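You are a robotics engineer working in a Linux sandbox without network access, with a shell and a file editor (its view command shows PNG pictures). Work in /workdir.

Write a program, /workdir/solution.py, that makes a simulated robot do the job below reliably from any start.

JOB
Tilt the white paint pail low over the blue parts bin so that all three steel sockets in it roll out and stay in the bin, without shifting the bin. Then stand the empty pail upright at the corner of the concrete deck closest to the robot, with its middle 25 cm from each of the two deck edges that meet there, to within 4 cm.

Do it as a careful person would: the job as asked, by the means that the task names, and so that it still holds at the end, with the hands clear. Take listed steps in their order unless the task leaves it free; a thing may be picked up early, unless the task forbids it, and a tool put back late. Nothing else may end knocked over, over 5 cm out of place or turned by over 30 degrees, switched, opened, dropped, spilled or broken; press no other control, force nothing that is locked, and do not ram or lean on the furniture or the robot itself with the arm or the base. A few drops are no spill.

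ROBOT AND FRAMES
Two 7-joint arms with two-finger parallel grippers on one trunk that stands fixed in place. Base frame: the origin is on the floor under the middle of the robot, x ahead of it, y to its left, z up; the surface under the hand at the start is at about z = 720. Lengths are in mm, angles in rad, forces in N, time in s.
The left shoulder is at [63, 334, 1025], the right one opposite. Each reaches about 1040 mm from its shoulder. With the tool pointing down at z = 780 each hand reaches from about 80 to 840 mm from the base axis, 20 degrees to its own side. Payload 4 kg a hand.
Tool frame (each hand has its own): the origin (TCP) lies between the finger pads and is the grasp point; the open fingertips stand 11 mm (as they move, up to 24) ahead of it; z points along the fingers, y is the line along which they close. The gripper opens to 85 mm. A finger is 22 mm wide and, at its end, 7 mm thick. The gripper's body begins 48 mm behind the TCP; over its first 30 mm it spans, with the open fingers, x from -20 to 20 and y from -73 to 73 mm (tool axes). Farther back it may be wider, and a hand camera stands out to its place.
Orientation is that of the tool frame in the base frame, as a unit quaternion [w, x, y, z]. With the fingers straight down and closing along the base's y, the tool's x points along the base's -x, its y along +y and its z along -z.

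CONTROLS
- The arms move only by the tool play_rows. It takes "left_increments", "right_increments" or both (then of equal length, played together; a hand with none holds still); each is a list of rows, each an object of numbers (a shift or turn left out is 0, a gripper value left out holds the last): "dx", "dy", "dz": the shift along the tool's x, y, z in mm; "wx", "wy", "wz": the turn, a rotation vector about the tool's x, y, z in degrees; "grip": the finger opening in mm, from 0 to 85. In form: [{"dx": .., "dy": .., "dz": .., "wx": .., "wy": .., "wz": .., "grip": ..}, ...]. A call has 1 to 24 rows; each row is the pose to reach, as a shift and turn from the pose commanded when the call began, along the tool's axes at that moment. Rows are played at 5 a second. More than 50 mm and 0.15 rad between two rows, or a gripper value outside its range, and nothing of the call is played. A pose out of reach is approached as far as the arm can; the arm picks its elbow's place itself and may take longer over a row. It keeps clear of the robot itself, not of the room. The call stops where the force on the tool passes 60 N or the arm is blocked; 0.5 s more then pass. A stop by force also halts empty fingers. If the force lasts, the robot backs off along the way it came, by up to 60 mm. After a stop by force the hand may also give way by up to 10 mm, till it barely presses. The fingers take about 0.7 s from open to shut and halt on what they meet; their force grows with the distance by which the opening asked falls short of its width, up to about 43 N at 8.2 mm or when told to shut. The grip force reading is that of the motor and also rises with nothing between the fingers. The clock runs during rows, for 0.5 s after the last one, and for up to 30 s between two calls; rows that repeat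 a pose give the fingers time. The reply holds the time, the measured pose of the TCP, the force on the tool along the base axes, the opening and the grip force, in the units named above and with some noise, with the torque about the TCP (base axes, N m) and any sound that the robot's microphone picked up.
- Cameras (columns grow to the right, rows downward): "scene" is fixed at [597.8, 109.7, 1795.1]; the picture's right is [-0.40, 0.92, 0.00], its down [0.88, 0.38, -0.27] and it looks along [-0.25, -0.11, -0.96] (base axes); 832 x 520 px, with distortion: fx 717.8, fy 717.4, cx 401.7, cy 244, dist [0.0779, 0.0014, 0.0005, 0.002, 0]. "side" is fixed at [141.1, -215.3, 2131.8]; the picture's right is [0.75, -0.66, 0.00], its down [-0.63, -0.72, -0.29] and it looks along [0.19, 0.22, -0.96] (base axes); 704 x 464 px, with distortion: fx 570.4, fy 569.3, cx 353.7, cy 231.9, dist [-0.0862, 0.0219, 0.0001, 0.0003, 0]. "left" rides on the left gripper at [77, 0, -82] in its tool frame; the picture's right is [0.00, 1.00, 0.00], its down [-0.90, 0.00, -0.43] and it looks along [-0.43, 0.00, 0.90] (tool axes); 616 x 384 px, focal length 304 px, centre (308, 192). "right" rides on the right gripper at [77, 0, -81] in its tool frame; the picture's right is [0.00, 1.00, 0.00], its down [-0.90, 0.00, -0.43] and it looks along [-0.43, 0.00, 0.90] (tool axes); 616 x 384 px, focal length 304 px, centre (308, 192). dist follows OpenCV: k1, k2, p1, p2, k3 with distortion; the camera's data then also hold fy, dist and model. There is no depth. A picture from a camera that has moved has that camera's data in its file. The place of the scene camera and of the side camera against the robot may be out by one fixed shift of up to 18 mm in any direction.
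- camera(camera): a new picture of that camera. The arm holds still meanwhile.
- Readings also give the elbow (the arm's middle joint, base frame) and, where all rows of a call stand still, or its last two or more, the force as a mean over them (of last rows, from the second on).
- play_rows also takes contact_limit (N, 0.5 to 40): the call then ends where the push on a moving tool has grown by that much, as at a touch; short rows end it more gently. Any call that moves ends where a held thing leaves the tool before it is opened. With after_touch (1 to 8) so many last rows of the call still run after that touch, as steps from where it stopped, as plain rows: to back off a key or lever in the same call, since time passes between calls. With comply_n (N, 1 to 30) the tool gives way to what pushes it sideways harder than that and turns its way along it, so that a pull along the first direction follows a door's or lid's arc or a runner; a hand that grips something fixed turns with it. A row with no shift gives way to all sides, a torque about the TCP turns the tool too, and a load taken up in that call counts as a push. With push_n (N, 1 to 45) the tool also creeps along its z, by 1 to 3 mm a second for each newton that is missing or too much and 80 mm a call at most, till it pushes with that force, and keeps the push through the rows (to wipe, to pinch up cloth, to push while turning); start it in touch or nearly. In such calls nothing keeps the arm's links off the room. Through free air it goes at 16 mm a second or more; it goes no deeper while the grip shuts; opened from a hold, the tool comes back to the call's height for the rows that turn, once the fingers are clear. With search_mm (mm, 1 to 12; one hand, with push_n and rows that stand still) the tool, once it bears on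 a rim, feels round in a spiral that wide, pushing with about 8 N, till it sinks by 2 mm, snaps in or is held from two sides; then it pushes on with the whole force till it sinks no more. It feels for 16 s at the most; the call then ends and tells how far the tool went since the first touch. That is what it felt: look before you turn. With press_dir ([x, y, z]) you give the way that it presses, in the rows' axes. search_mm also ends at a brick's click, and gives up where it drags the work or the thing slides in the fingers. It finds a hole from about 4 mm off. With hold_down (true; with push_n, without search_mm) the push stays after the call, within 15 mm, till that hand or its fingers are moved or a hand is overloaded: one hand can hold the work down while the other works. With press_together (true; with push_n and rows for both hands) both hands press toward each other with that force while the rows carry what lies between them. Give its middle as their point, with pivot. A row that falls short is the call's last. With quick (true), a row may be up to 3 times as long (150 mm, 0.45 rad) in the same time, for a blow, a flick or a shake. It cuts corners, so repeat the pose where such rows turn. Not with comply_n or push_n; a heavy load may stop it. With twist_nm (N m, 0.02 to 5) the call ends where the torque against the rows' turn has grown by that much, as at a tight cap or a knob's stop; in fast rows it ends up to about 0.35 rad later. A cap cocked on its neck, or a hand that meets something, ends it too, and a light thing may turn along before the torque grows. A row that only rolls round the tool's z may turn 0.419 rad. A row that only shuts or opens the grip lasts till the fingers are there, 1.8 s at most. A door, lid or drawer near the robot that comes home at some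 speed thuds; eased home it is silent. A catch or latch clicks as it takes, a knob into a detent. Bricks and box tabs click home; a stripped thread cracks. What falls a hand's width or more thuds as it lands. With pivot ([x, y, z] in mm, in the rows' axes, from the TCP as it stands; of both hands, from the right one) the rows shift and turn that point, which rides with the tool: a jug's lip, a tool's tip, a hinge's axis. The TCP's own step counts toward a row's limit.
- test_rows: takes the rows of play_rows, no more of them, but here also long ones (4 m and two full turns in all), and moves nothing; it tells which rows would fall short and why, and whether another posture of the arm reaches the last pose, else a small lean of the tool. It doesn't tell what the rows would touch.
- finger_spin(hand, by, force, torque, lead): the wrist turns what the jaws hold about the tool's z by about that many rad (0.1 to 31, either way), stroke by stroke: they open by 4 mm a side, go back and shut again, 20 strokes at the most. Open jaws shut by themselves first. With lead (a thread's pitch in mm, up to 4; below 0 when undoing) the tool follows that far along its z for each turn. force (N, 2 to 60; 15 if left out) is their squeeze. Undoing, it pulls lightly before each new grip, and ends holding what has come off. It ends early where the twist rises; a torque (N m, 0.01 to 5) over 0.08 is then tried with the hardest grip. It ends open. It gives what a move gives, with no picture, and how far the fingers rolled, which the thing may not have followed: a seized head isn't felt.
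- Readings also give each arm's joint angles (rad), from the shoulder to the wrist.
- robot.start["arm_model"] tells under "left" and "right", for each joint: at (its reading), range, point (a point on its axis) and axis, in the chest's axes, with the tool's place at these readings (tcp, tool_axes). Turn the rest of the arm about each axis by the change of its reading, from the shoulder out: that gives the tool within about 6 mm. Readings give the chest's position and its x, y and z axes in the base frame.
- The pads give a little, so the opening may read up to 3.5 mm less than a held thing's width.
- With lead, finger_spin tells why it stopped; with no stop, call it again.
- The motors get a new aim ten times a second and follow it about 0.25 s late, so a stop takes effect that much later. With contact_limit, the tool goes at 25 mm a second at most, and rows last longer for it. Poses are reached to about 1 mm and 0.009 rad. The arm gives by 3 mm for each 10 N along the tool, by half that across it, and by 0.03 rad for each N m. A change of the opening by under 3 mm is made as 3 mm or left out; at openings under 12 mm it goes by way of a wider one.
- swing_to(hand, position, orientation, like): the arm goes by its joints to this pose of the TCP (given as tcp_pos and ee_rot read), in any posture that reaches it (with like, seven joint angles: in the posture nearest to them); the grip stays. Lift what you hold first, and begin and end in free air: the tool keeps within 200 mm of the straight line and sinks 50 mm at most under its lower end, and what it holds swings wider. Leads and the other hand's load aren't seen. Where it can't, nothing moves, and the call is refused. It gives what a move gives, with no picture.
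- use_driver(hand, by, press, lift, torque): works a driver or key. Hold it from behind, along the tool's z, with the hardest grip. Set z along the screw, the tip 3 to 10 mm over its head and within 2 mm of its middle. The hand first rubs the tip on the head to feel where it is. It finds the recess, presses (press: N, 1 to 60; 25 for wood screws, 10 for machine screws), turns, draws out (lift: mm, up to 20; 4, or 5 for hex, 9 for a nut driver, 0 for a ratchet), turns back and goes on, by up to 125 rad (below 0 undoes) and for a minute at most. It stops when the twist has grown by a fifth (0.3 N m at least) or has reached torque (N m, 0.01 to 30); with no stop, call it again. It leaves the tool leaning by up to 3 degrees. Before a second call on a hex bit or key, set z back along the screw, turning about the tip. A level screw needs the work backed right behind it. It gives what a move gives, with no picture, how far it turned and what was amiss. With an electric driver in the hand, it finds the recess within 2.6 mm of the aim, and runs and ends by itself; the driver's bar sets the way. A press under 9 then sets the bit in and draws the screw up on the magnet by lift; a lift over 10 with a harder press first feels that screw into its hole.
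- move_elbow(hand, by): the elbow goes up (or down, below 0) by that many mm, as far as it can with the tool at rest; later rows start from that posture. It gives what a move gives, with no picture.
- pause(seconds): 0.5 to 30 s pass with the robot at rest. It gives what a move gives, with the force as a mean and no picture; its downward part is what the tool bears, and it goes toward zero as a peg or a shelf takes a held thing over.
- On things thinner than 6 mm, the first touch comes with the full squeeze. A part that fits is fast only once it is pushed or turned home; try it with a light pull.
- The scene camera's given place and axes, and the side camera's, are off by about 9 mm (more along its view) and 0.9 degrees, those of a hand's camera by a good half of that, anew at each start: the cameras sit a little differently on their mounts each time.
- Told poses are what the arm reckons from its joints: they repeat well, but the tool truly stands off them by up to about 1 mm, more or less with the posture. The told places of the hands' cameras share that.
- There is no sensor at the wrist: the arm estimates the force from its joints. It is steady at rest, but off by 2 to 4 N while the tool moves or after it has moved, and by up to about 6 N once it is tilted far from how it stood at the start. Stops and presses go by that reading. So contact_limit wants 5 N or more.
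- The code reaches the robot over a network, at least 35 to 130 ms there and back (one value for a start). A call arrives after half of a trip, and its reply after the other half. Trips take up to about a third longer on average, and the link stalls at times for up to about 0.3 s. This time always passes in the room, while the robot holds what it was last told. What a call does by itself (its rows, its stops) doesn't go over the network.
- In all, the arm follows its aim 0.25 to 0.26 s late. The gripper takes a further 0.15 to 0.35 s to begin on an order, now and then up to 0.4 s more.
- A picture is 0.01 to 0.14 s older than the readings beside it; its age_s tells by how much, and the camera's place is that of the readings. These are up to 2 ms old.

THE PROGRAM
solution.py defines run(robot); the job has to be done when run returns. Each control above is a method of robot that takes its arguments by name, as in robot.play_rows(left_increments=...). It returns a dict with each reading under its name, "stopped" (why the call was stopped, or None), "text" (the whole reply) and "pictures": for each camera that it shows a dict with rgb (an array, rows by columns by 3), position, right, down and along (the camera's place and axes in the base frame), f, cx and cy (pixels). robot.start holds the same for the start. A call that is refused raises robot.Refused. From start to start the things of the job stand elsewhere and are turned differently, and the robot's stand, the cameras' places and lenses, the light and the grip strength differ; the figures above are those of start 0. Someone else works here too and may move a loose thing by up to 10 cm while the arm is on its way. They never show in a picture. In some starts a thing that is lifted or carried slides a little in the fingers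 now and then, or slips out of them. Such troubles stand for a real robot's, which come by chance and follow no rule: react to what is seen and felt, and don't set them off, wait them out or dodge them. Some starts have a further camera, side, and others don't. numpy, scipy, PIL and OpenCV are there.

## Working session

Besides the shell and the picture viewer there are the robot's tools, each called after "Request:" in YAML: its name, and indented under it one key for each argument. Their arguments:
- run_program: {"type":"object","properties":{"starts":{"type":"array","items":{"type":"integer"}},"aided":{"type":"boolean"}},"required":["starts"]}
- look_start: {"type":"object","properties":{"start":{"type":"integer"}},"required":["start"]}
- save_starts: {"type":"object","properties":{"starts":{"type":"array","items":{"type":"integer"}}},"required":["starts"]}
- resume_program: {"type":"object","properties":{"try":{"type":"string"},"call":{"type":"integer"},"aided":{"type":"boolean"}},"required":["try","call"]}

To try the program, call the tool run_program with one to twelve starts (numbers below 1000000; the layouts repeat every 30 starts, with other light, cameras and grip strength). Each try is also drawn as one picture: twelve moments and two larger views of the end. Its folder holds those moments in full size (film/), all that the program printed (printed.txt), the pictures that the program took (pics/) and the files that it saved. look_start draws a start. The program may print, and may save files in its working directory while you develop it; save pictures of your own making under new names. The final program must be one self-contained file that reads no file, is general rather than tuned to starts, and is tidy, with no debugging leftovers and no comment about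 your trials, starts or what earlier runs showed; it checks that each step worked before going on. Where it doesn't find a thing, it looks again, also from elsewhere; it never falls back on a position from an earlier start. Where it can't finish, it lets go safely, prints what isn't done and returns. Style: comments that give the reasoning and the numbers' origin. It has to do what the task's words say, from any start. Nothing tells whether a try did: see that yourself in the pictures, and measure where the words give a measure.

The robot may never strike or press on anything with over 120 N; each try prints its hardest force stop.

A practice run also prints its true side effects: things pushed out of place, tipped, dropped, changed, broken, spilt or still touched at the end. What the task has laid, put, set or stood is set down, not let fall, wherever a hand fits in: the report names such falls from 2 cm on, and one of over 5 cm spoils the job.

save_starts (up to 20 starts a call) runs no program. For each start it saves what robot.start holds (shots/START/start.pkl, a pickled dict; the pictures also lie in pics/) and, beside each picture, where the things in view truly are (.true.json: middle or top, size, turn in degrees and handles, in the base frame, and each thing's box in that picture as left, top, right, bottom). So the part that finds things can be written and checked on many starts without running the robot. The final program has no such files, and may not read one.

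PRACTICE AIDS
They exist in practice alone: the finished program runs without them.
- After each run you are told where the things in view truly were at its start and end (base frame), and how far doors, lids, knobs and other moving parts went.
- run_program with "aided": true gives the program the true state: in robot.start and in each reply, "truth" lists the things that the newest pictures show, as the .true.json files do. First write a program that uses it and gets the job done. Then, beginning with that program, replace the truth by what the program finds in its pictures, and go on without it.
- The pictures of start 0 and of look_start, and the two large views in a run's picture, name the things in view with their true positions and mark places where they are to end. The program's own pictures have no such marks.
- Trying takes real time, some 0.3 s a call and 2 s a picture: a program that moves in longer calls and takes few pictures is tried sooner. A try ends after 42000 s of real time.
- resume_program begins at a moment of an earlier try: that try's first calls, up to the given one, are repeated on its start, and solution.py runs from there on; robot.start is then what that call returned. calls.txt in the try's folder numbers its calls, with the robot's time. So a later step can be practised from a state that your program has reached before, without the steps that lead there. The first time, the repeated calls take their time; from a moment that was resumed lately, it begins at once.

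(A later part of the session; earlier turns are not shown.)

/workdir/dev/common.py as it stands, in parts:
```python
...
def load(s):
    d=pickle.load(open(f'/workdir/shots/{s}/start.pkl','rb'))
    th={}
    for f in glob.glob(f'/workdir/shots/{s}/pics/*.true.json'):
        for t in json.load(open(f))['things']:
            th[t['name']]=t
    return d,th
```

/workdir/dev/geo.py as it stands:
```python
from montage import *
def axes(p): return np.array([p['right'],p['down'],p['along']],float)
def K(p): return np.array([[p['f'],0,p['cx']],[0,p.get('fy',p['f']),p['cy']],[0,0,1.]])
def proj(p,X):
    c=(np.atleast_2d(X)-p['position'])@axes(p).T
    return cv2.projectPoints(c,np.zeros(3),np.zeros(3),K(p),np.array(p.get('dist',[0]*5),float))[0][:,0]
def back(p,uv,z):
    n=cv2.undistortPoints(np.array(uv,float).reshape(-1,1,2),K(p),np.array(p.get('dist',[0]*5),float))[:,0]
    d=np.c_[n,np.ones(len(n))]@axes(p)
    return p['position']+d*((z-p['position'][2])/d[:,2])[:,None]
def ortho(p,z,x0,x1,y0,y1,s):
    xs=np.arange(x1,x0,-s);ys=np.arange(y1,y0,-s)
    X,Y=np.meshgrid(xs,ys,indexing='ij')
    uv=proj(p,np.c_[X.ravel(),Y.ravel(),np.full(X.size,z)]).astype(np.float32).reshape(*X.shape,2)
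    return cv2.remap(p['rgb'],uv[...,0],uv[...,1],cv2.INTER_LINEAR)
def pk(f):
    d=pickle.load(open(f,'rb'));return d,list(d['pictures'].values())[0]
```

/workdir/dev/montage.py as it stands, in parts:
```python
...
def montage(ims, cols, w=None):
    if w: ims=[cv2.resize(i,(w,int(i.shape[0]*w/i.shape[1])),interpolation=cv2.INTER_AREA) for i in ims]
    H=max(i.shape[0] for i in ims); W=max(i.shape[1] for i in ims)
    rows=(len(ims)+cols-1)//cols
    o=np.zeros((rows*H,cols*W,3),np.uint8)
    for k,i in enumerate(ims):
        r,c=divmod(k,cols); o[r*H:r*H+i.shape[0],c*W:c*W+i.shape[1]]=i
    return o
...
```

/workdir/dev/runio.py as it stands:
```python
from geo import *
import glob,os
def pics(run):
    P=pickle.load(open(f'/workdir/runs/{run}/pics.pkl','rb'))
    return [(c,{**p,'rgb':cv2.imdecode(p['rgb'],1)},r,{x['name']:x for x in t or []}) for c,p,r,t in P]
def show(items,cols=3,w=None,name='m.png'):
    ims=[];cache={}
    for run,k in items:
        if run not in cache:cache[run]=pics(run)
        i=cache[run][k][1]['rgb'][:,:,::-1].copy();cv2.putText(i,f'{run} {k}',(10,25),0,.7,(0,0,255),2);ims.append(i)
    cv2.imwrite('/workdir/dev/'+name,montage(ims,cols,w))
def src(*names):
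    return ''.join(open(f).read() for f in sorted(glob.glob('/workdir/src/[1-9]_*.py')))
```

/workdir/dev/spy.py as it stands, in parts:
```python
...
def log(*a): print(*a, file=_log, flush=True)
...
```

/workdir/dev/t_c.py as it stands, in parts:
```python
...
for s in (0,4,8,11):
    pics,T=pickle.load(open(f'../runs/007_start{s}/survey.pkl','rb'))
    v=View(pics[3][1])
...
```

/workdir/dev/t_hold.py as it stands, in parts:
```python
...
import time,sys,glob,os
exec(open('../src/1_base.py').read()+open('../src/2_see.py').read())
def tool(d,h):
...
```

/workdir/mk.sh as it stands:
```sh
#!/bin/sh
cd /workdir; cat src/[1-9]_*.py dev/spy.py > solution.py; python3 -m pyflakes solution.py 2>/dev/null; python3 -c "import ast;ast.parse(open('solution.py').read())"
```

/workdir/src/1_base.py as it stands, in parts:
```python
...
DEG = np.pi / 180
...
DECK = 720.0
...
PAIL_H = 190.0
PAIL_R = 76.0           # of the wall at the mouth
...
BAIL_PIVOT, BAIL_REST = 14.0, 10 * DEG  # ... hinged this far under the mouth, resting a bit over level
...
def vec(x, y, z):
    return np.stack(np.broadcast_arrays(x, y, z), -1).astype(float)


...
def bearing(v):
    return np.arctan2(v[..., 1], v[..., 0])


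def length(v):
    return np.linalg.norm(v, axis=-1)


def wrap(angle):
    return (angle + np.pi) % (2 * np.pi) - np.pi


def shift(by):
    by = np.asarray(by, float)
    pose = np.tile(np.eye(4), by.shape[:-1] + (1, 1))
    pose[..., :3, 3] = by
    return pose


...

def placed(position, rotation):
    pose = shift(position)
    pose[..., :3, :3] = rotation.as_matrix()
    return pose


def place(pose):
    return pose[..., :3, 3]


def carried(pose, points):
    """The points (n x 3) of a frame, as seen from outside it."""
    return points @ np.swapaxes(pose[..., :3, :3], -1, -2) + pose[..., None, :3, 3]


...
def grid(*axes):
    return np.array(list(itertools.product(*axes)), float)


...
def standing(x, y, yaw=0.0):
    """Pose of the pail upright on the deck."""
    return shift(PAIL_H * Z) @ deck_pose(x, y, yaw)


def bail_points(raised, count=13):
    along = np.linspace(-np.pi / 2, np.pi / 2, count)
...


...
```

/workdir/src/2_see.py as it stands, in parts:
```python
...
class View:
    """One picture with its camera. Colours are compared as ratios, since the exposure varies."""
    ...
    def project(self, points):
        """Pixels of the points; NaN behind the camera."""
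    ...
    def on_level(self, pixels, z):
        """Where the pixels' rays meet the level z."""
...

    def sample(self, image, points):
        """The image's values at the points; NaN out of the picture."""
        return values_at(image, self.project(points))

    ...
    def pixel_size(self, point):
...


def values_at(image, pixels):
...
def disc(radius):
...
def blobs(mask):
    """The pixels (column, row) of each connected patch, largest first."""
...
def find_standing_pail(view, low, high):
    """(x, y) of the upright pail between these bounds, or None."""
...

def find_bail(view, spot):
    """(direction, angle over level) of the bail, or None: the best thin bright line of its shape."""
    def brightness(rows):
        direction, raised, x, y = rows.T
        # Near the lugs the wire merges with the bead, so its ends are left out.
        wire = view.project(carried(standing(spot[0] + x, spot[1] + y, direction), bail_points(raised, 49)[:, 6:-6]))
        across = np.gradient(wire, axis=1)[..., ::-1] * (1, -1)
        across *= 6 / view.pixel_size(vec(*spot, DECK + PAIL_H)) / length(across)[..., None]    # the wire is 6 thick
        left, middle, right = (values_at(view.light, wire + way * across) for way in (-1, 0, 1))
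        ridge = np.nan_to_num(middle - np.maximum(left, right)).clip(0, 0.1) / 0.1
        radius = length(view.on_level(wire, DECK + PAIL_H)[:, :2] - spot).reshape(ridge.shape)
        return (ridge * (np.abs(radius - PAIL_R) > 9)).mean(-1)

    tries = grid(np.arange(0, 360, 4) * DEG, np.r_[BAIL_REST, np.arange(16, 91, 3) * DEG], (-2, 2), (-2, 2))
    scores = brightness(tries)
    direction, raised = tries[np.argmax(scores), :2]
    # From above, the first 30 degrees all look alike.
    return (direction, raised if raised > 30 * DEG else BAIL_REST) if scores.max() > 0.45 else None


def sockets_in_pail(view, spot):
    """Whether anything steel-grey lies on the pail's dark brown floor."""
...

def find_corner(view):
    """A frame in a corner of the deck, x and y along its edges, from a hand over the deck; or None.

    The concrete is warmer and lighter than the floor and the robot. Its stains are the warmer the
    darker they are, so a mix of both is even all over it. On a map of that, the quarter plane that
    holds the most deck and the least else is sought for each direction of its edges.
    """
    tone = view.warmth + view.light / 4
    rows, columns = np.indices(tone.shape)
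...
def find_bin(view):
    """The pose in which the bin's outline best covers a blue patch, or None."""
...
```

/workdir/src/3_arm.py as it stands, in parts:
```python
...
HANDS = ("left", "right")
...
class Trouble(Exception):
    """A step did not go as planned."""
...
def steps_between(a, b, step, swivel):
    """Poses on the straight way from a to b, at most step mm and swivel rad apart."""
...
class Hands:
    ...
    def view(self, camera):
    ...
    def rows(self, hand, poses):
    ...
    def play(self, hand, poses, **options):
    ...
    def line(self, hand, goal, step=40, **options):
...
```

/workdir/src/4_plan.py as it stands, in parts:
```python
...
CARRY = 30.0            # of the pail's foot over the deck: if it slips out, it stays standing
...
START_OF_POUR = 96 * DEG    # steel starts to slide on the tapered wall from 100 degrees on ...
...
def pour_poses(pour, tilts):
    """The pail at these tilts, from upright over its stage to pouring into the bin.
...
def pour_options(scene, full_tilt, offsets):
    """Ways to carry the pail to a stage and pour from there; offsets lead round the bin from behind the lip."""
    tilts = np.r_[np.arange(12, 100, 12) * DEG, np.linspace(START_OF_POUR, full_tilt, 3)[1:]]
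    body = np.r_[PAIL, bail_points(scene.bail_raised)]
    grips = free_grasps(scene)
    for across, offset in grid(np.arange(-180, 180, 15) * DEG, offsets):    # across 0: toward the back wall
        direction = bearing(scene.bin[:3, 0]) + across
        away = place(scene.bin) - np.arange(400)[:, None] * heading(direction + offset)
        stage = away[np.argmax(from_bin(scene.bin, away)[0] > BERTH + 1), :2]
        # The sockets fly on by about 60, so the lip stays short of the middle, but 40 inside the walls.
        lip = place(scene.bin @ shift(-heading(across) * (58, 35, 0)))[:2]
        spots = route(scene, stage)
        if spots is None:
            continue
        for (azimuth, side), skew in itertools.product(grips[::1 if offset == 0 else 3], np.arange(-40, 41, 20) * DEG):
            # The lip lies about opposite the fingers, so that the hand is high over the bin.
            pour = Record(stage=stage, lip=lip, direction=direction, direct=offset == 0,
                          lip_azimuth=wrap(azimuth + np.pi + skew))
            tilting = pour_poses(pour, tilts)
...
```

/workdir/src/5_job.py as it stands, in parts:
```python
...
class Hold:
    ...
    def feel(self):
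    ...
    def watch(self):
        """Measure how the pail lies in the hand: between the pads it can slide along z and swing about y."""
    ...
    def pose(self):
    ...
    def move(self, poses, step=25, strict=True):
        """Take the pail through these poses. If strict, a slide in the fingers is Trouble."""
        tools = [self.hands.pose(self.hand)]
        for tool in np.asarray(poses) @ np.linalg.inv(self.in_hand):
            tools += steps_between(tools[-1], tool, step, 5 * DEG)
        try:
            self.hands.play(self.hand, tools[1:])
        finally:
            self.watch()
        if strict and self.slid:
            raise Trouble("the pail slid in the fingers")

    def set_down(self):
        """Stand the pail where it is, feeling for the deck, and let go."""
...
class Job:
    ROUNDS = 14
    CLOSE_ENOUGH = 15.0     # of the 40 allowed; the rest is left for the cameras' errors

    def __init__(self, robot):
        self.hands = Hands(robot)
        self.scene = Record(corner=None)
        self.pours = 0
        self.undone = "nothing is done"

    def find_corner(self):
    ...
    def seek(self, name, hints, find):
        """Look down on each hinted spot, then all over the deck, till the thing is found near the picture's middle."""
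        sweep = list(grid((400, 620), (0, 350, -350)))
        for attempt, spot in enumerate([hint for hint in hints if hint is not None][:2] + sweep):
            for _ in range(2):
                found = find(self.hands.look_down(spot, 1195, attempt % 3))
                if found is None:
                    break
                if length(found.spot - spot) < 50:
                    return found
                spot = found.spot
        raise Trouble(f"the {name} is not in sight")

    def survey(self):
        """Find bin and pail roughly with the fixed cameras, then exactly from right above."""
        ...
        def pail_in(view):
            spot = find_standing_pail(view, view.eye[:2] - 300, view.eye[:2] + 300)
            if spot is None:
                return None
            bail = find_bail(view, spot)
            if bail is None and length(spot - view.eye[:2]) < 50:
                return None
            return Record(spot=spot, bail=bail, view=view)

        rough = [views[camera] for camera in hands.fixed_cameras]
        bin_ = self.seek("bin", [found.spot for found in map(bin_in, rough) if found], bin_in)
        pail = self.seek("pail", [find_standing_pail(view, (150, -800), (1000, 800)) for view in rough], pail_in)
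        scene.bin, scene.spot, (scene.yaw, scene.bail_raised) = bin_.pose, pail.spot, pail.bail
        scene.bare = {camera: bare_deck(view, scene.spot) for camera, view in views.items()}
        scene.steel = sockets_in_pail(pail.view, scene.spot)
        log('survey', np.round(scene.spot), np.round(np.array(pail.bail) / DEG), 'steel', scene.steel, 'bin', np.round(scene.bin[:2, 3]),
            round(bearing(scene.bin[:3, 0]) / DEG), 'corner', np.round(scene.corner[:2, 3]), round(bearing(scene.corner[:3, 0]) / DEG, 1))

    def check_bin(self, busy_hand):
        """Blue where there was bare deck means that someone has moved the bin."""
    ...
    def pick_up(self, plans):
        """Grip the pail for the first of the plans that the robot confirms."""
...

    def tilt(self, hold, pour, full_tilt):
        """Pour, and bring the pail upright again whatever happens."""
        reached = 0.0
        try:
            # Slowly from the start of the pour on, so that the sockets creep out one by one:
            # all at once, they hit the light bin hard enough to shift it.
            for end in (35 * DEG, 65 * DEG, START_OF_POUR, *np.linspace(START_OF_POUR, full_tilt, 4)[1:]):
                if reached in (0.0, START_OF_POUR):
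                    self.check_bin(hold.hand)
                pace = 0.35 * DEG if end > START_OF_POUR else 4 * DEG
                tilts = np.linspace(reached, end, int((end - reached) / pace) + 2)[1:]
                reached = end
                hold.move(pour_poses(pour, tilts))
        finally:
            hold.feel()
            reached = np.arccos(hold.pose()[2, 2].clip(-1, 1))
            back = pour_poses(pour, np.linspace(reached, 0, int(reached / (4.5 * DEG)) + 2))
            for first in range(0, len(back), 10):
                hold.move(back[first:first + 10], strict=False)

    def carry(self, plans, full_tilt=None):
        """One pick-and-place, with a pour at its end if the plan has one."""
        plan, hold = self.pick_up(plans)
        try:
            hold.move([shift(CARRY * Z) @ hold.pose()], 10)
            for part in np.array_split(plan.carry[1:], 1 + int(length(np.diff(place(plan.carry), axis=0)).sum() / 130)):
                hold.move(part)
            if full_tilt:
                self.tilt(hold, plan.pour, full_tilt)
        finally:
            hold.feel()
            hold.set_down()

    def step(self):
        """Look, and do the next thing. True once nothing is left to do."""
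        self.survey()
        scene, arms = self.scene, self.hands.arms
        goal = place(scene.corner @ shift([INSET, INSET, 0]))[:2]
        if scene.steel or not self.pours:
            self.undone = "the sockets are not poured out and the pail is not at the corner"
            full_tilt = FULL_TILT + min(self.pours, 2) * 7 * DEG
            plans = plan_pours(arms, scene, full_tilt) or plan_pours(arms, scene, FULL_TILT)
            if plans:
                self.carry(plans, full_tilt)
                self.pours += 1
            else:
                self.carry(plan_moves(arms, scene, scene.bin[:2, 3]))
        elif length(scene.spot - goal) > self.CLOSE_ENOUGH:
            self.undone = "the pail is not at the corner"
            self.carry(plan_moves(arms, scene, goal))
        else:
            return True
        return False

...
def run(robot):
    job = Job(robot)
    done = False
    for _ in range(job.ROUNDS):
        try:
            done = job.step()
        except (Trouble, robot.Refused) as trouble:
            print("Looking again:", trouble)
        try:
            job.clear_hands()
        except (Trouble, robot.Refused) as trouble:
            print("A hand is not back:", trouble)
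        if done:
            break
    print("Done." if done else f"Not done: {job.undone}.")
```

Request:
resume_program:
  try: "008_start0"
  call: 39
  aided: true

```text
start 0: the program ran to its end; ended at 109 s after 15 calls; force stops 0; side effects: pail tipped; pail is still touched; picture: runs/010_start0/film.png
truly, at the start (base frame, mm): paint pail middle [430.0, -80.0, 815.0], turned -90.0 degrees; parts bin middle [506.0, 179.0, 782.0], turned -78.0 degrees; 14 mm socket middle [430.0, -110.0, 740.0], turned -90.0 degrees; 17 mm socket middle [405.0, -80.0, 740.0], turned -90.0 degrees; 19 mm socket middle [455.0, -80.0, 740.0], turned -90.0 degrees; deck end top [410.0, -230.0, 720.0], turned -90.0 degrees; pail handle middle [474.0, -30.0, 907.0], turned to -0.0 degrees (shut 0.0, open 160.0)
truly, at the end (base frame, mm): paint pail middle [494.0, 56.0, 958.0], turned 148.0 degrees; parts bin middle [505.0, 182.0, 782.0], turned -78.0 degrees; 14 mm socket middle [581.0, 255.0, 735.0], turned 103.0 degrees; 17 mm socket middle [529.0, 245.0, 740.0], turned 0.0 degrees; 19 mm socket middle [406.0, 204.0, 738.0], turned 7.0 degrees; deck end top [410.0, -230.0, 720.0], turned -90.0 degrees; pail handle middle [551.0, 140.0, 908.0], turned to 0.0 degrees (shut 0.0, open 160.0)
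truly, parts that move: pail handle turns from 0 (shut) to 160 (open) degrees: -0 at the start, -0 to -0 on the way, 0 at the end
lip [497. 145. 869.] th 95.6808319464437
90.2 104.0 [(-171, -7, 29), (-171, 13, 19), (-170, -31, 27)] []
91.7 105.5 [(-170, -6, 29), (-171, 14, 20), (-171, -30, 28)] []
93.1 107.0 [(-162, -7, 29), (-163, 13, 19), (-162, -31, 28)] []
94.7 108.5 [(-153, -7, 28), (-154, 13, 19), (-153, -31, 27)] []
96.3 110.0 [(-133, -6, 27), (-136, 13, 19), (-134, -30, 26)] []
97.8 111.5 [(-87, -6, 25), (-99, 14, 18), (-88, -30, 25)] []
99.6 113.0 [(128, -78, -122), (114, -26, -118), (65, 97, -126)] ['heard: thud, thud, thud']
101.5 114.5 [(126, -79, -120), (113, -27, -116), (66, 92, -124)] []
103.3 116.0 [(125, -78, -123), (112, -26, -120), (64, 94, -126)] []
105.2 117.5 [(127, -78, -121), (114, -27, -117), (67, 93, -124)] []
107.0 119.0 [(127, -77, -121), (113, -26, -117), (66, 93, -124)] []
108.8 120.5 [(129, -79, -121), (116, -28, -117), (70, 92, -125)] []
[('parts bin', [505.0, 182.0, 782.0])]
```

```bash
cd /workdir/dev && cat > t_b2.py <<'E'
from runio import *
exec(src())
def data():
    for s in range(12):
        P,T=pickle.load(open(f'../runs/007_start{s}/survey.pkl','rb'));yield f'7_{s}',P[3][1],T,1
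    for run in sys.argv[1:]:
        for k,(c,p,r,t) in enumerate(pics(run)):
            if c in HANDS and p['along'][2]<-.98 and 'pail handle' in t and t.get('paint pail',{}).get('tilt',9)==0 and length(p['position'][:2]-t['paint pail']['centre'][:2])<50:
                yield f'{run[1:3]}_{run[9:]}_{k}',p,t,sum('socket' in n and length(np.subtract(x['centre'],t['paint pail']['centre'])[:2])<80 for n,x in t.items())
def bail(view, spot,mode):
    def brightness(rows):
        direction, raised, x, y = rows.T
        wire = view.project(carried(standing(spot[0] + x, spot[1] + y, direction), bail_points(raised, 49)[:, 6:-6]))
        across = np.gradient(wire, axis=1)[..., ::-1] * (1, -1)
        across *= 1 / view.pixel_size(vec(*spot, DECK + PAIL_H)) / length(across)[..., None]
        at=lambda k,im=view.light:values_at(im,wire+k*across)
        if mode==0: ridge=(at(0)-np.maximum(at(-6),at(6))).clip(0,.1)/.1
        if mode==1: ridge=(at(0)-np.maximum(np.minimum(at(-6),at(-3)),np.minimum(at(6),at(3)))).clip(0,.06)/.06
        if mode==2:
            im=np.log(view.rgb[...,2]+8)
            ridge=(at(0,im)-np.maximum(np.minimum(at(-6,im),at(-3,im)),np.minimum(at(6,im),at(3,im)))).clip(0,.08)/.08
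        if mode==3:
            im=np.log(view.rgb[...,2]+8);prof=np.array([at(k,im) for k in (-6,-4,-2,0,2,4,6)])
            curv=np.abs(np.diff(prof,2,axis=0)).mean(0);ridge=curv.clip(0,.05)/.05
        ridge=np.nan_to_num(ridge)
        radius = length(view.on_level(wire, DECK + PAIL_H)[:, :2] - spot).reshape(ridge.shape)
        return (ridge * (np.abs(radius - PAIL_R) > 9)).mean(-1)
    tries = grid(np.arange(0, 360, 4) * DEG, np.r_[BAIL_REST, np.arange(16, 91, 3) * DEG], (-2, 2), (-2, 2))
    return tries,brightness(tries)
ims=[]
for name,p,t,n in data():
    v=View(p);spot=find_standing_pail(v,v.eye[:2]-100,v.eye[:2]+100);h=t['pail handle'];true=bearing(np.subtract(h['handles'][0],h['pivot']))
    o=name
    for mode in range(4):
        tr,sc=bail(v,spot,mode);ok=(np.abs(wrap(tr[:,0]-true))<.4)&(tr[:,1]<.7);rest=tr[:,1]<.5
        o+=f' | {sc[ok].max():.2f} {sc[~ok&rest].max():.2f} {sc[~ok&~rest].max():.2f}'
    cells = grid(np.arange(-70, 71), np.arange(-70, 71), [20 - PAIL_H]).reshape(141, 141, 3);floor = length(cells[..., :2]) < 66
    L=v.sample(v.light,carried(standing(*spot),cells));L[~floor]=np.median(L[floor])
    W=v.sample(v.warmth,carried(standing(*spot),cells))
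    th=cv2.morphologyEx(L,cv2.MORPH_TOPHAT,disc(8))
    print(o,'n',n,'steel',sockets_in_pail(v,spot),[int((th>k).sum()) for k in (.3,.4,.5)])
    if '_2_' in name and len(ims)<3:ims.append(p['rgb'][:,:,::-1])
cv2.imwrite('m.png',montage(ims,3))
E
python3 t_b2.py 008_start2 008_start0 | head -32
```

```text
7_0 | 0.87 0.22 0.54 | 0.94 0.33 0.60 | 0.92 0.30 0.60 | 1.00 0.99 1.00 n 1 steel 1738 [2228, 1801, 1572]
7_1 | 0.85 0.47 0.48 | 0.92 0.50 0.54 | 0.86 0.48 0.52 | 1.00 0.97 1.00 n 1 steel 1640 [2134, 1739, 1542]
7_2 | 0.80 0.21 0.41 | 0.90 0.40 0.51 | 0.86 0.36 0.49 | 1.00 0.99 1.00 n 1 steel 1563 [2114, 1895, 1523]
7_3 | 0.83 0.22 0.35 | 0.91 0.33 0.43 | 0.85 0.29 0.38 | 1.00 0.92 0.95 n 1 steel 1864 [2376, 2214, 1702]
7_4 | 0.80 0.23 0.50 | 0.88 0.39 0.56 | 0.84 0.36 0.53 | 1.00 0.99 1.00 n 1 steel 1688 [2248, 1978, 1582]
7_5 | 0.85 0.38 0.41 | 0.92 0.47 0.55 | 0.86 0.44 0.50 | 1.00 0.98 1.00 n 1 steel 1544 [2145, 1808, 1553]
7_6 | 0.84 0.39 0.46 | 0.89 0.50 0.53 | 0.84 0.48 0.49 | 1.00 0.97 1.00 n 1 steel 1567 [2112, 1920, 1547]
7_7 | 0.79 0.27 0.47 | 0.92 0.38 0.51 | 0.86 0.35 0.48 | 1.00 0.91 1.00 n 1 steel 1814 [2322, 2003, 1695]
7_8 | 0.84 0.24 0.45 | 0.91 0.36 0.51 | 0.87 0.33 0.50 | 1.00 1.00 1.00 n 1 steel 1685 [2234, 1828, 1563]
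7_9 | 0.82 0.46 0.48 | 0.87 0.52 0.56 | 0.85 0.49 0.54 | 1.00 0.93 1.00 n 1 steel 1606 [2175, 1903, 1488]
7_10 | 0.86 0.33 0.47 | 0.95 0.37 0.52 | 0.90 0.37 0.50 | 1.00 0.96 1.00 n 1 steel 1680 [2288, 1909, 1631]
7_11 | 0.61 0.32 0.44 | 0.69 0.42 0.50 | 0.67 0.42 0.50 | 1.00 0.87 0.99 n 1 steel 1630 [2215, 1743, 1511]
08_2_7 | 0.83 0.26 0.47 | 0.89 0.39 0.58 | 0.86 0.37 0.55 | 1.00 1.00 1.00 n 3 steel 1586 [2169, 1704, 1494]
08_2_34 | 0.24 0.15 0.23 | 0.34 0.24 0.34 | 0.40 0.23 0.34 | 0.90 0.66 0.82 n 0 steel 0 [371, 348, 336]
08_2_35 | 0.09 0.15 0.26 | 0.15 0.25 0.35 | 0.18 0.22 0.35 | 0.62 0.56 0.72 n 0 steel 0 [371, 348, 330]
08_2_39 | 0.09 0.14 0.19 | 0.15 0.21 0.30 | 0.18 0.17 0.27 | 0.61 0.57 0.72 n 0 steel 0 [368, 350, 330]
08_2_47 | 0.16 0.12 0.23 | 0.26 0.23 0.32 | 0.33 0.19 0.31 | 0.82 0.59 0.74 n 0 steel 0 [372, 343, 330]
08_2_48 | 0.48 0.20 0.35 | 0.66 0.34 0.43 | 0.61 0.30 0.42 | 1.00 0.93 0.95 n 0 steel 0 [355, 324, 324]
08_2_61 | 0.81 0.18 0.39 | 0.90 0.29 0.49 | 0.89 0.27 0.49 | 1.00 0.93 0.95 n 0 steel 0 [360, 159, 67]
08_0_7 | 0.88 0.21 0.54 | 0.95 0.36 0.60 | 0.92 0.33 0.57 | 1.00 0.97 1.00 n 3 steel 1705 [2223, 1876, 1582]
08_0_33 | 0.77 0.39 0.44 | 0.93 0.41 0.50 | 0.84 0.40 0.46 | 1.00 0.89 1.00 n 0 steel 317 [371, 371, 257]
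08_0_59 | 0.57 0.39 0.42 | 0.68 0.45 0.47 | 0.59 0.44 0.45 | 1.00 0.85 0.97 n 0 steel 234 [414, 373, 362]
08_0_86 | 0.55 0.37 0.42 | 0.70 0.42 0.46 | 0.58 0.38 0.46 | 1.00 0.81 0.99 n 0 steel 489 [371, 371, 324]
08_0_113 | 0.57 0.40 0.44 | 0.68 0.46 0.49 | 0.55 0.42 0.48 | 1.00 0.80 1.00 n 0 steel 608 [371, 371, 316]
08_0_140 | 0.59 0.39 0.43 | 0.69 0.43 0.48 | 0.58 0.40 0.45 | 1.00 0.91 0.99 n 0 steel 521 [371, 371, 299]
08_0_167 | 0.61 0.40 0.42 | 0.69 0.46 0.49 | 0.57 0.46 0.47 | 1.00 0.79 0.99 n 0 steel 524 [371, 371, 370]
08_0_194 | 0.53 0.41 0.43 | 0.66 0.47 0.48 | 0.56 0.48 0.47 | 1.00 0.83 1.00 n 0 steel 288 [420, 371, 370]
08_0_221 | 0.56 0.41 0.43 | 0.68 0.51 0.48 | 0.58 0.45 0.46 | 1.00 0.85 0.98 n 0 steel 477 [393, 371, 330]
08_0_248 | 0.52 0.40 0.43 | 0.67 0.47 0.48 | 0.58 0.47 0.48 | 1.00 0.82 1.00 n 0 steel 360 [414, 371, 314]
08_0_275 | 0.59 0.37 0.42 | 0.72 0.43 0.45 | 0.62 0.42 0.45 | 1.00 0.80 1.00 n 0 steel 531 [371, 363, 341]
08_0_302 | 0.57 0.42 0.44 | 0.69 0.47 0.50 | 0.57 0.45 0.49 | 1.00 0.86 1.00 n 0 steel 697 [371, 363, 346]
08_0_329 | 0.53 0.39 0.41 | 0.65 0.46 0.49 | 0.55 0.45 0.49 | 1.00 0.82 0.99 n 0 steel 187 [425, 370, 324]
```

View /workdir/dev/m.png

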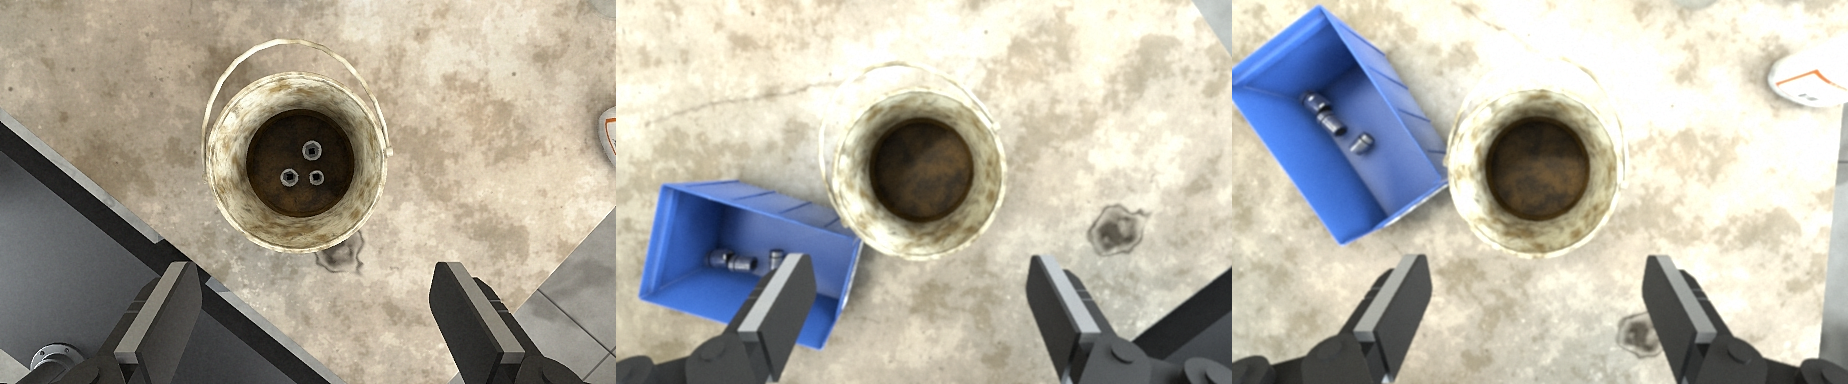

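```bash
cd /workdir && python3 - <<'E'
s=open('src/2_see.py').read()
a=s.index('def find_bail');b=s.index('def find_corner')
s=s[:a]+'''def bail_match(view, spot, tries):
    """For each (direction, angle over level), the share of such a bail that shows as a thin bright line."""
    shade = np.log(view.rgb[..., 2] + 8)    # on concrete, blue is the last colour to be overexposed
    best = np.zeros(len(tries))
    for x, y in spot + grid((-2, 2), (-2, 2)):
        # Near the lugs the wire merges with the bead, so its ends are left out.
        wire = view.project(carried(standing(x, y, tries[:, 0]), bail_points(tries[:, 1], 49)[:, 6:-6]))
        across = np.gradient(wire, axis=1)[..., ::-1] * (1, -1)
        across *= 6 / view.pixel_size(vec(x, y, DECK + PAIL_H)) / length(across)[..., None]     # the wire is 6 thick
        left, middle, right = (values_at(shade, wire + way * across) for way in (-1, 0, 1))
        ridge = np.nan_to_num(middle - np.maximum(left, right)).clip(0, 0.08) / 0.08
        radius = length(view.on_level(wire, DECK + PAIL_H)[:, :2] - spot).reshape(ridge.shape)
        best = np.maximum(best, (ridge * (np.abs(radius - PAIL_R) > 9)).mean(-1))
    return best


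def find_bail(views, spot, expected):
    """Direction of the bail and its angle over level, from all the views in which the pail shows.

    One view is not enough, as the white wire can vanish against bright concrete. A bail at rest,
    and one that points as expected, are taken to be likelier.
    """
    tries = grid(np.arange(0, 360, 4) * DEG, np.r_[BAIL_REST, np.arange(25, 91, 4) * DEG])
    spots = [find_standing_pail(view, spot - 45, spot + 45) for view in views]      # each camera is a bit off
    match = np.mean([bail_match(view, own, tries) for view, own in zip(views, spots) if own is not None], 0)
    match += 0.1 * (tries[:, 1] == BAIL_REST)
    if expected is not None:
        match += 0.1 * (np.abs(wrap(tries[:, 0] - expected)) < 20 * DEG)
    find_bail.debug = match, tries
    return tries[np.argmax(match)]


def steel_in_pail(view, spot):
    """Area of what is steel-grey and stands out sharply on the pail's dark brown floor."""
    cells = vec(*np.indices((141, 141)) - 70, 20 - PAIL_H)
    floor = length(cells[..., :2]) < 64
    warmth, light = (view.sample(image, carried(standing(*spot), cells)) for image in (view.warmth, view.light))
    light[~floor] = light[floor].max()
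    # The floor's sheen is grey too, but broad and soft.
    steel = floor & (cv2.morphologyEx(light, cv2.MORPH_TOPHAT, disc(8)) > 0.35) & (warmth < np.median(warmth[floor]) - 0.1)
    return steel.sum()


def steel_in_bin(view, bin_frame):
    """Areas of the patches on the bin's floor that are not its blue."""
    cells = vec(*np.indices((211, 131)) - np.array([105, 65])[:, None, None], 15)
    warmth = view.sample(view.warmth, carried(bin_frame, cells))
    return [len(blob) for blob in blobs(warmth > np.nanmedian(warmth) * 0.6) if len(blob) > 100]


'''+s[b:]
open('src/2_see.py','w').write(s)
E
cd dev && cat > t_b2.py <<'E'
from runio import *
exec(src())
def test(name,views,t):
    h=t['pail handle'];true=bearing(np.subtract(h['handles'][0],h['pivot']));spot=np.array(t['paint pail']['centre'][:2])
    a,e=find_bail(views,spot,None);sc,tr=find_bail.debug
    ok=(np.abs(wrap(tr[:,0]-true))<.4)&(tr[:,1]<.7)
    return f'{name} err {wrap(a-true)/DEG:.0f} el {e/DEG:.0f} {sc[ok].max():.2f}/{sc[~ok].max():.2f}'
o=[]
for s in range(12):
    P,T=pickle.load(open(f'../runs/007_start{s}/survey.pkl','rb'));vs=[View(P[k][1]) for k in range(5)]
    o.append(test(f'7_{s}',vs,T)+f" st {steel_in_pail(vs[3],find_standing_pail(vs[3],vs[3].eye[:2]-50,vs[3].eye[:2]+50))} {steel_in_bin(vs[4],find_bin(vs[4]))}")
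print('\n'.join(o))
for run in sys.argv[1:]:
    P=pics(run);n=0
    for k,(c,p,r,t) in enumerate(P):
        if c=='scene' and [x[0] for x in P[k:k+4]]==['scene','side','left','right'] and n<6:
            vs=[View(x[1]) for x in P[k:k+6]];n+=1
            print(test(f'{run} {k}',vs,P[k+5][3]),'st',steel_in_pail(vs[5],find_standing_pail(vs[5],vs[5].eye[:2]-50,vs[5].eye[:2]+50)),steel_in_bin(vs[4],find_bin(vs[4])))
E
python3 t_b2.py 008_start2 008_start0
```

```text
7_0 err -5 el 10 0.76/0.37 st 1723 []
7_1 err -5 el 10 0.91/0.46 st 1633 []
7_2 err -5 el 10 0.92/0.40 st 1646 []
7_3 err -1 el 10 0.81/0.37 st 1828 []
7_4 err 3 el 10 0.82/0.39 st 1745 []
7_5 err 3 el 10 0.76/0.33 st 1601 []
7_6 err -5 el 10 0.94/0.42 st 1619 []
7_7 err -9 el 10 0.78/0.37 st 1805 []
7_8 err -1 el 10 0.93/0.40 st 1716 []
7_9 err -5 el 10 0.79/0.36 st 1636 []
7_10 err 7 el 10 0.75/0.34 st 1752 []
7_11 err -5 el 10 0.73/0.42 st 1683 []
008_start2 2 err 3 el 10 0.89/0.48 st 1640 []
008_start2 29 err -5 el 10 0.45/0.27 st 0 [1038, 650]
008_start2 42 err -9 el 10 0.47/0.27 st 0 [1010, 608]
008_start2 56 err -1 el 10 0.83/0.33 st 0 [1062, 590]
008_start0 2 err -5 el 10 0.79/0.35 st 1719 []
008_start0 28 err -7 el 10 0.82/0.38 st 0 [700, 610, 587]
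008_start0 54 err 3 el 10 0.63/0.28 st 0 [688, 624, 595]
008_start0 81 err 2 el 10 0.69/0.34 st 0 [694, 645, 572]
008_start0 108 err -6 el 10 0.67/0.34 st 0 [686, 621, 605]
008_start0 135 err -5 el 10 0.67/0.38 st 0 [688, 647, 612]
```

```bash
cd /workdir && python3 - <<'E'
s=open('src/2_see.py').read()
s=s.replace("    find_bail.debug = match, tries\n","")
open('src/2_see.py','w').write(s)
s=open('src/4_plan.py').read()
s=s.replace("(58, 35, 0)","(65, 38, 0)").replace("The sockets fly on by about 60, so the lip stays short of the middle, but 40 inside the walls.","The sockets fly on by about 50, so the lip stays short of the middle, but well inside the walls.")
open('src/4_plan.py','w').write(s)
s=open('src/5_job.py').read()
s=s.replace('''            tools += steps_between(tools[-1], tool, step, 5 * DEG)
        try:
            self.hands.play(self.hand, tools[1:])
        finally:
            self.watch()
        if strict and self.slid:
            raise Trouble("the pail slid in the fingers")
''','''            tools += steps_between(tools[-1], tool, step, 8 * DEG)
        try:
            self.hands.play(self.hand, tools[1:])
        except Trouble:
            if strict:
                raise
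        finally:
            self.watch()
        if strict and self.slid:
            raise Trouble("the pail slid in the fingers")
''').replace("If strict, a slide in the fingers is Trouble.","Unless strict, only its loss is Trouble.")
s=s.replace("CLOSE_ENOUGH = 15.0","CLOSE_ENOUGH = 22.0").replace("Record(corner=None)","Record(corner=None, yaw=None)").replace("        self.pours = 0\n","        self.pours = self.troubles = 0\n").replace("1195, attempt % 3))","1195, (attempt + self.troubles) % 4))")
s=s.replace('''            if spot is None:
                return None
            bail = find_bail(view, spot)
            if bail is None and length(spot - view.eye[:2]) < 50:
                return None
            return Record(spot=spot, bail=bail, view=view)
''','''            return spot if spot is None else Record(spot=spot, view=view)
''')
s=s.replace('''        scene.bin, scene.spot, (scene.yaw, scene.bail_raised) = bin_.pose, pail.spot, pail.bail
''','''        scene.bin, scene.spot = bin_.pose, pail.spot
        scene.yaw, scene.bail_raised = find_bail([pail.view, bin_.view, *rough], scene.spot, scene.yaw)
''').replace("scene.steel = sockets_in_pail(pail.view, scene.spot)","scene.steel = steel_in_pail(pail.view, scene.spot)").replace("np.array(pail.bail) / DEG), 'steel', scene.steel,","np.array([scene.yaw, scene.bail_raised]) / DEG), 'steel', scene.steel, steel_in_bin(bin_.view, scene.bin),").replace("if scene.steel or","if scene.steel > 80 or")
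a=s.index('    def tilt(');b=s.index('    def step(')
s=s[:a]+'''    def tilt(self, hold, pour, full_tilt):
        """Pour, and bring the pail upright again whatever happens.

        Tilted steadily, the sockets stick and then rush out together, hard enough to shift the
        light bin. So the pail is rocked, a little further each time, and they inch to the lip.
        """
        rocks = np.arange(102, 116, 0.8)[:, None] - (7, 0, 7, 14)
        try:
            self.check_bin(hold.hand)
            for tilts in np.array_split(np.linspace(0, START_OF_POUR, 22)[1:], 3):
                hold.move(pour_poses(pour, tilts))
            self.check_bin(hold.hand)
            for tilts in np.array_split(rocks * DEG, 3):
                hold.move(pour_poses(pour, tilts.ravel()), 40)
            hold.move(pour_poses(pour, np.r_[np.linspace(108 * DEG, full_tilt, 10), [full_tilt] * 3]))
        finally:
            hold.feel()
            reached = np.arccos(hold.pose()[2, 2].clip(-1, 1))
            back = np.linspace(reached, 0, int(reached / (5 * DEG)) + 2)[1:]
            for tilts in np.array_split(back, 1 + len(back) // 10):
                hold.move(pour_poses(pour, tilts), strict=False)

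    def carry(self, plans, full_tilt=None):
        """One pick-and-place, with a pour at its end if the plan has one."""
        plan, hold = self.pick_up(plans)
        try:
            hold.move([shift(CARRY * Z) @ hold.pose()], 10)
            way = length(np.diff(place(plan.carry), axis=0)).sum()
            for part in np.array_split(plan.carry[1:], min(1 + int(way / 130), 4)):
                self.check_bin(hold.hand)
                hold.move(part)
            if full_tilt:
                self.tilt(hold, plan.pour, full_tilt)
        finally:
            hold.feel()
            self.scene.yaw = bearing(hold.pose()[:3, 0])
            hold.set_down()

'''+s[b:]
s=s.replace('''            print("Looking again:", trouble)
''','''            print("Looking again:", trouble)
            job.troubles += 1
''').replace("ROUNDS = 14","ROUNDS = 7")
open('src/5_job.py','w').write(s)
E
./mk.sh
cat > dev/sum.py <<'E'
import sys,glob,re,numpy as np
for f in sorted(glob.glob(f'/workdir/runs/{sys.argv[1]}_*/log.txt'),key=lambda f:int(re.findall(r'start(\d+)',f)[0])):
    L=open(f).read().split('\n');print('==',f.split('/')[-2])
    w=[(np.array(re.findall(r'-?\d+\.\d*',l.split(']')[0]),float),float(l.split(']')[1])) for l in L if l.startswith('watch')]
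    bw=[int(l.split()[-1]) for l in L if l.startswith('binwatch')]
    if w:print('   watch z',min(x[0][2] for x in w),max(x[0][2] for x in w),'y',max(abs(x[0][3]) for x in w),'match',min(x[1] for x in w),'binwatch',sorted(bw)[-3:])
    for l in L:
        if l.startswith(('>>','REF','TEST')) and 'Done' not in l or 'STOP' in l and 'as was asked' not in l or len(sys.argv)>2 and l.startswith('survey'):print('  ',l[:170])
E
```

```text
(no output)
```

Request:
run_program:
  starts: [0,1,3,4,6,29]
  aided: true

```text
start 0: the program ran to its end; ended at 205 s after 117 calls; force stops 0; side effects: none; picture: runs/011_start0/film.png
truly, at the start (base frame, mm): paint pail middle [430.0, -80.0, 815.0], turned -90.0 degrees; parts bin middle [506.0, 179.0, 782.0], turned -78.0 degrees; 14 mm socket middle [430.0, -110.0, 740.0], turned -90.0 degrees; 17 mm socket middle [405.0, -80.0, 740.0], turned -90.0 degrees; 19 mm socket middle [455.0, -80.0, 740.0], turned -90.0 degrees; deck end top [410.0, -230.0, 720.0], turned -90.0 degrees; pail handle middle [474.0, -30.0, 907.0], turned to -0.0 degrees (shut 0.0, open 160.0)
truly, at the end (base frame, mm): paint pail middle [463.0, -254.0, 815.0], turned -113.0 degrees; parts bin middle [506.0, 181.0, 782.0], turned -78.0 degrees; 14 mm socket middle [502.0, 237.0, 740.0], turned 84.0 degrees; 17 mm socket middle [503.0, 199.0, 737.0], turned 63.0 degrees; 19 mm socket middle [584.0, 251.0, 738.0], turned 107.0 degrees
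truly, parts that move: pail handle turns from 0 (shut) to 160 (open) degrees: -0 at the start, -0 to -0 on the way, -0 at the end; degreaser bottle trigger turns from 0 (shut) to 20 (open) degrees: -0 at the start, -0 to -0 on the way, -0 at the end
Done.

start 1: the program ran to its end; ended at 240 s after 132 calls; force stops 0; side effects: none; picture: runs/011_start1/film.png
truly, at the start (base frame, mm): paint pail middle [430.0, -80.0, 815.0], turned -90.0 degrees; parts bin middle [311.0, 159.0, 782.0], turned 18.0 degrees; 14 mm socket middle [430.0, -110.0, 740.0], turned -90.0 degrees; 17 mm socket middle [405.0, -80.0, 740.0], turned -90.0 degrees; 19 mm socket middle [455.0, -80.0, 740.0], turned -90.0 degrees; deck end top [410.0, -230.0, 720.0], turned -90.0 degrees; pail handle middle [474.0, -30.0, 907.0], turned to -0.0 degrees (shut 0.0, open 160.0)
truly, at the end (base frame, mm): paint pail middle [462.0, -286.0, 815.0], turned -70.0 degrees; parts bin middle [311.0, 159.0, 782.0], turned 18.0 degrees; 14 mm socket middle [258.0, 148.0, 740.0], turned -34.0 degrees; 17 mm socket middle [274.0, 124.0, 737.0], turned -15.0 degrees; 19 mm socket middle [347.0, 215.0, 738.0], turned 103.0 degrees; deck end top [410.0, -230.0, 720.0], turned -90.0 degrees
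truly, parts that move: pail handle turns from 0 (shut) to 160 (open) degrees: -0 at the start, -0 to 0.1 on the way, -0 at the end; degreaser bottle trigger turns from 0 (shut) to 20 (open) degrees: -0 at the start, -0 to -0 on the way, -0 at the end
Done.

start 3: the program ran to its end; ended at 492 s after 348 calls; force stops 0; side effects: none; picture: runs/011_start3/film.png
truly, at the start (base frame, mm): paint pail middle [480.0, -80.0, 815.0], turned -90.0 degrees; parts bin middle [456.0, 364.0, 782.0], turned -43.0 degrees; 14 mm socket middle [480.0, -110.0, 740.0], turned -90.0 degrees; 17 mm socket middle [455.0, -80.0, 740.0], turned -90.0 degrees; 19 mm socket middle [505.0, -80.0, 740.0], turned -90.0 degrees; deck end top [460.0, -230.0, 720.0], turned -90.0 degrees; pail handle middle [524.0, -30.0, 907.0], turned to -0.0 degrees (shut 0.0, open 160.0)
truly, at the end (base frame, mm): paint pail middle [522.0, 168.0, 815.0], turned -105.0 degrees; parts bin middle [456.0, 364.0, 783.0], turned -43.0 degrees; 14 mm socket middle [523.0, 436.0, 734.0], turned 35.0 degrees; 17 mm socket middle [488.0, 217.0, 740.0], turned -84.0 degrees; 19 mm socket middle [512.0, 226.0, 740.0], turned -109.0 degrees; deck end top [460.0, -230.0, 720.0], turned -90.0 degrees
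truly, parts that move: pail handle turns from 0 (shut) to 160 (open) degrees: -0 at the start, -0 to 0.1 on the way, -0 at the end
Looking again: the pail slid in the fingers
Looking again: the pail slid in the fingers
Looking again: the pail slid in the fingers
Looking again: the pail slid in the fingers
Looking again: the pail slid in the fingers
Looking again: the pail slid in the fingers
Looking again: the pail slid in the fingers
Not done: the sockets are not poured out and the pail is not at the corner.

start 4: the program ran to its end; ended at 523 s after 339 calls; force stops 0; side effects: none; picture: runs/011_start4/film.png
truly, at the start (base frame, mm): paint pail middle [430.0, -130.0, 815.0], turned -90.0 degrees; parts bin middle [434.0, 303.0, 782.0], turned 145.0 degrees; 14 mm socket middle [430.0, -160.0, 740.0], turned -90.0 degrees; 17 mm socket middle [405.0, -130.0, 740.0], turned -90.0 degrees; 19 mm socket middle [455.0, -130.0, 740.0], turned -90.0 degrees; deck end top [410.0, -280.0, 720.0], turned -90.0 degrees; pail handle middle [474.0, -80.0, 907.0], turned to -0.0 degrees (shut 0.0, open 160.0)
truly, at the end (base frame, mm): paint pail middle [459.0, -294.0, 815.0], turned -129.0 degrees; parts bin middle [434.0, 303.0, 782.0], turned 145.0 degrees; 14 mm socket middle [449.0, 414.0, 734.0], turned -126.0 degrees; 17 mm socket middle [446.0, 261.0, 737.0], turned 27.0 degrees; 19 mm socket middle [434.0, 297.0, 740.0], turned 123.0 degrees; deck end top [410.0, -280.0, 720.0], turned -90.0 degrees
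truly, parts that move: pail handle turns from 0 (shut) to 160 (open) degrees: -0 at the start, -0 to 0.1 on the way, -0 at the end; degreaser bottle trigger turns from 0 (shut) to 20 (open) degrees: -0 at the start, -0 to -0 on the way, -0 at the end
Looking again: the pail slid in the fingers
Looking again: the pail slid in the fingers
Looking again: the pail slid in the fingers
Looking again: the pail slid in the fingers
Looking again: the pail slid in the fingers
Not done: the pail is not at the corner.

start 6: the program ran to its end; ended at 475 s after 303 calls; force stops 0; side effects: none; picture: runs/011_start6/film.png
truly, at the start (base frame, mm): paint pail middle [480.0, -80.0, 815.0], turned -90.0 degrees; parts bin middle [358.0, 358.0, 782.0], turned 55.0 degrees; 14 mm socket middle [480.0, -110.0, 740.0], turned -90.0 degrees; 17 mm socket middle [455.0, -80.0, 740.0], turned -90.0 degrees; 19 mm socket middle [505.0, -80.0, 740.0], turned -90.0 degrees; deck end top [460.0, -230.0, 720.0], turned -90.0 degrees; pail handle middle [524.0, -30.0, 907.0], turned to -0.0 degrees (shut 0.0, open 160.0)
truly, at the end (base frame, mm): paint pail middle [491.0, -237.0, 815.0], turned -94.0 degrees; parts bin middle [358.0, 358.0, 782.0], turned 55.0 degrees; 14 mm socket middle [287.0, 419.0, 734.0], turned -169.0 degrees; 17 mm socket middle [373.0, 413.0, 740.0], turned -57.0 degrees; 19 mm socket middle [335.0, 408.0, 738.0], turned 151.0 degrees; deck end top [460.0, -230.0, 720.0], turned -90.0 degrees
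truly, parts that move: pail handle turns from 0 (shut) to 160 (open) degrees: -0 at the start, -0 to 0.1 on the way, -0 at the end; degreaser bottle trigger turns from 0 (shut) to 20 (open) degrees: -0 at the start, -0 to -0 on the way, -0 at the end
Looking again: the pail slid in the fingers
Looking again: the pail slid in the fingers
Looking again: the pail slid in the fingers
Looking again: the pail slid in the fingers
Done.

start 29: the program ran to its end; ended at 207 s after 140 calls; force stops 0; side effects: none; picture: runs/011_start29/film.png
truly, at the start (base frame, mm): paint pail middle [430.0, -130.0, 815.0], turned -90.0 degrees; parts bin middle [705.0, 212.0, 782.0], turned -134.0 degrees; 14 mm socket middle [430.0, -160.0, 740.0], turned -90.0 degrees; 17 mm socket middle [405.0, -130.0, 740.0], turned -90.0 degrees; 19 mm socket middle [455.0, -130.0, 740.0], turned -90.0 degrees; deck end top [410.0, -280.0, 720.0], turned -90.0 degrees; pail handle middle [474.0, -80.0, 907.0], turned to -0.0 degrees (shut 0.0, open 160.0)
truly, at the end (base frame, mm): paint pail middle [448.0, -309.0, 815.0], turned 172.0 degrees; parts bin middle [705.0, 212.0, 782.0], turned -134.0 degrees; 14 mm socket middle [692.0, 242.0, 740.0], turned 131.0 degrees; 17 mm socket middle [671.0, 175.0, 737.0], turned -153.0 degrees; 19 mm socket middle [701.0, 155.0, 740.0], turned 133.0 degrees; deck end top [410.0, -280.0, 720.0], turned -90.0 degrees
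truly, parts that move: pail handle turns from 0 (shut) to 160 (open) degrees: -0 at the start, -0 to 0.1 on the way, -0 at the end; degreaser bottle trigger turns from 0 (shut) to 20 (open) degrees: -0 at the start, -0 to -0 on the way, -0 at the end
Done.
```

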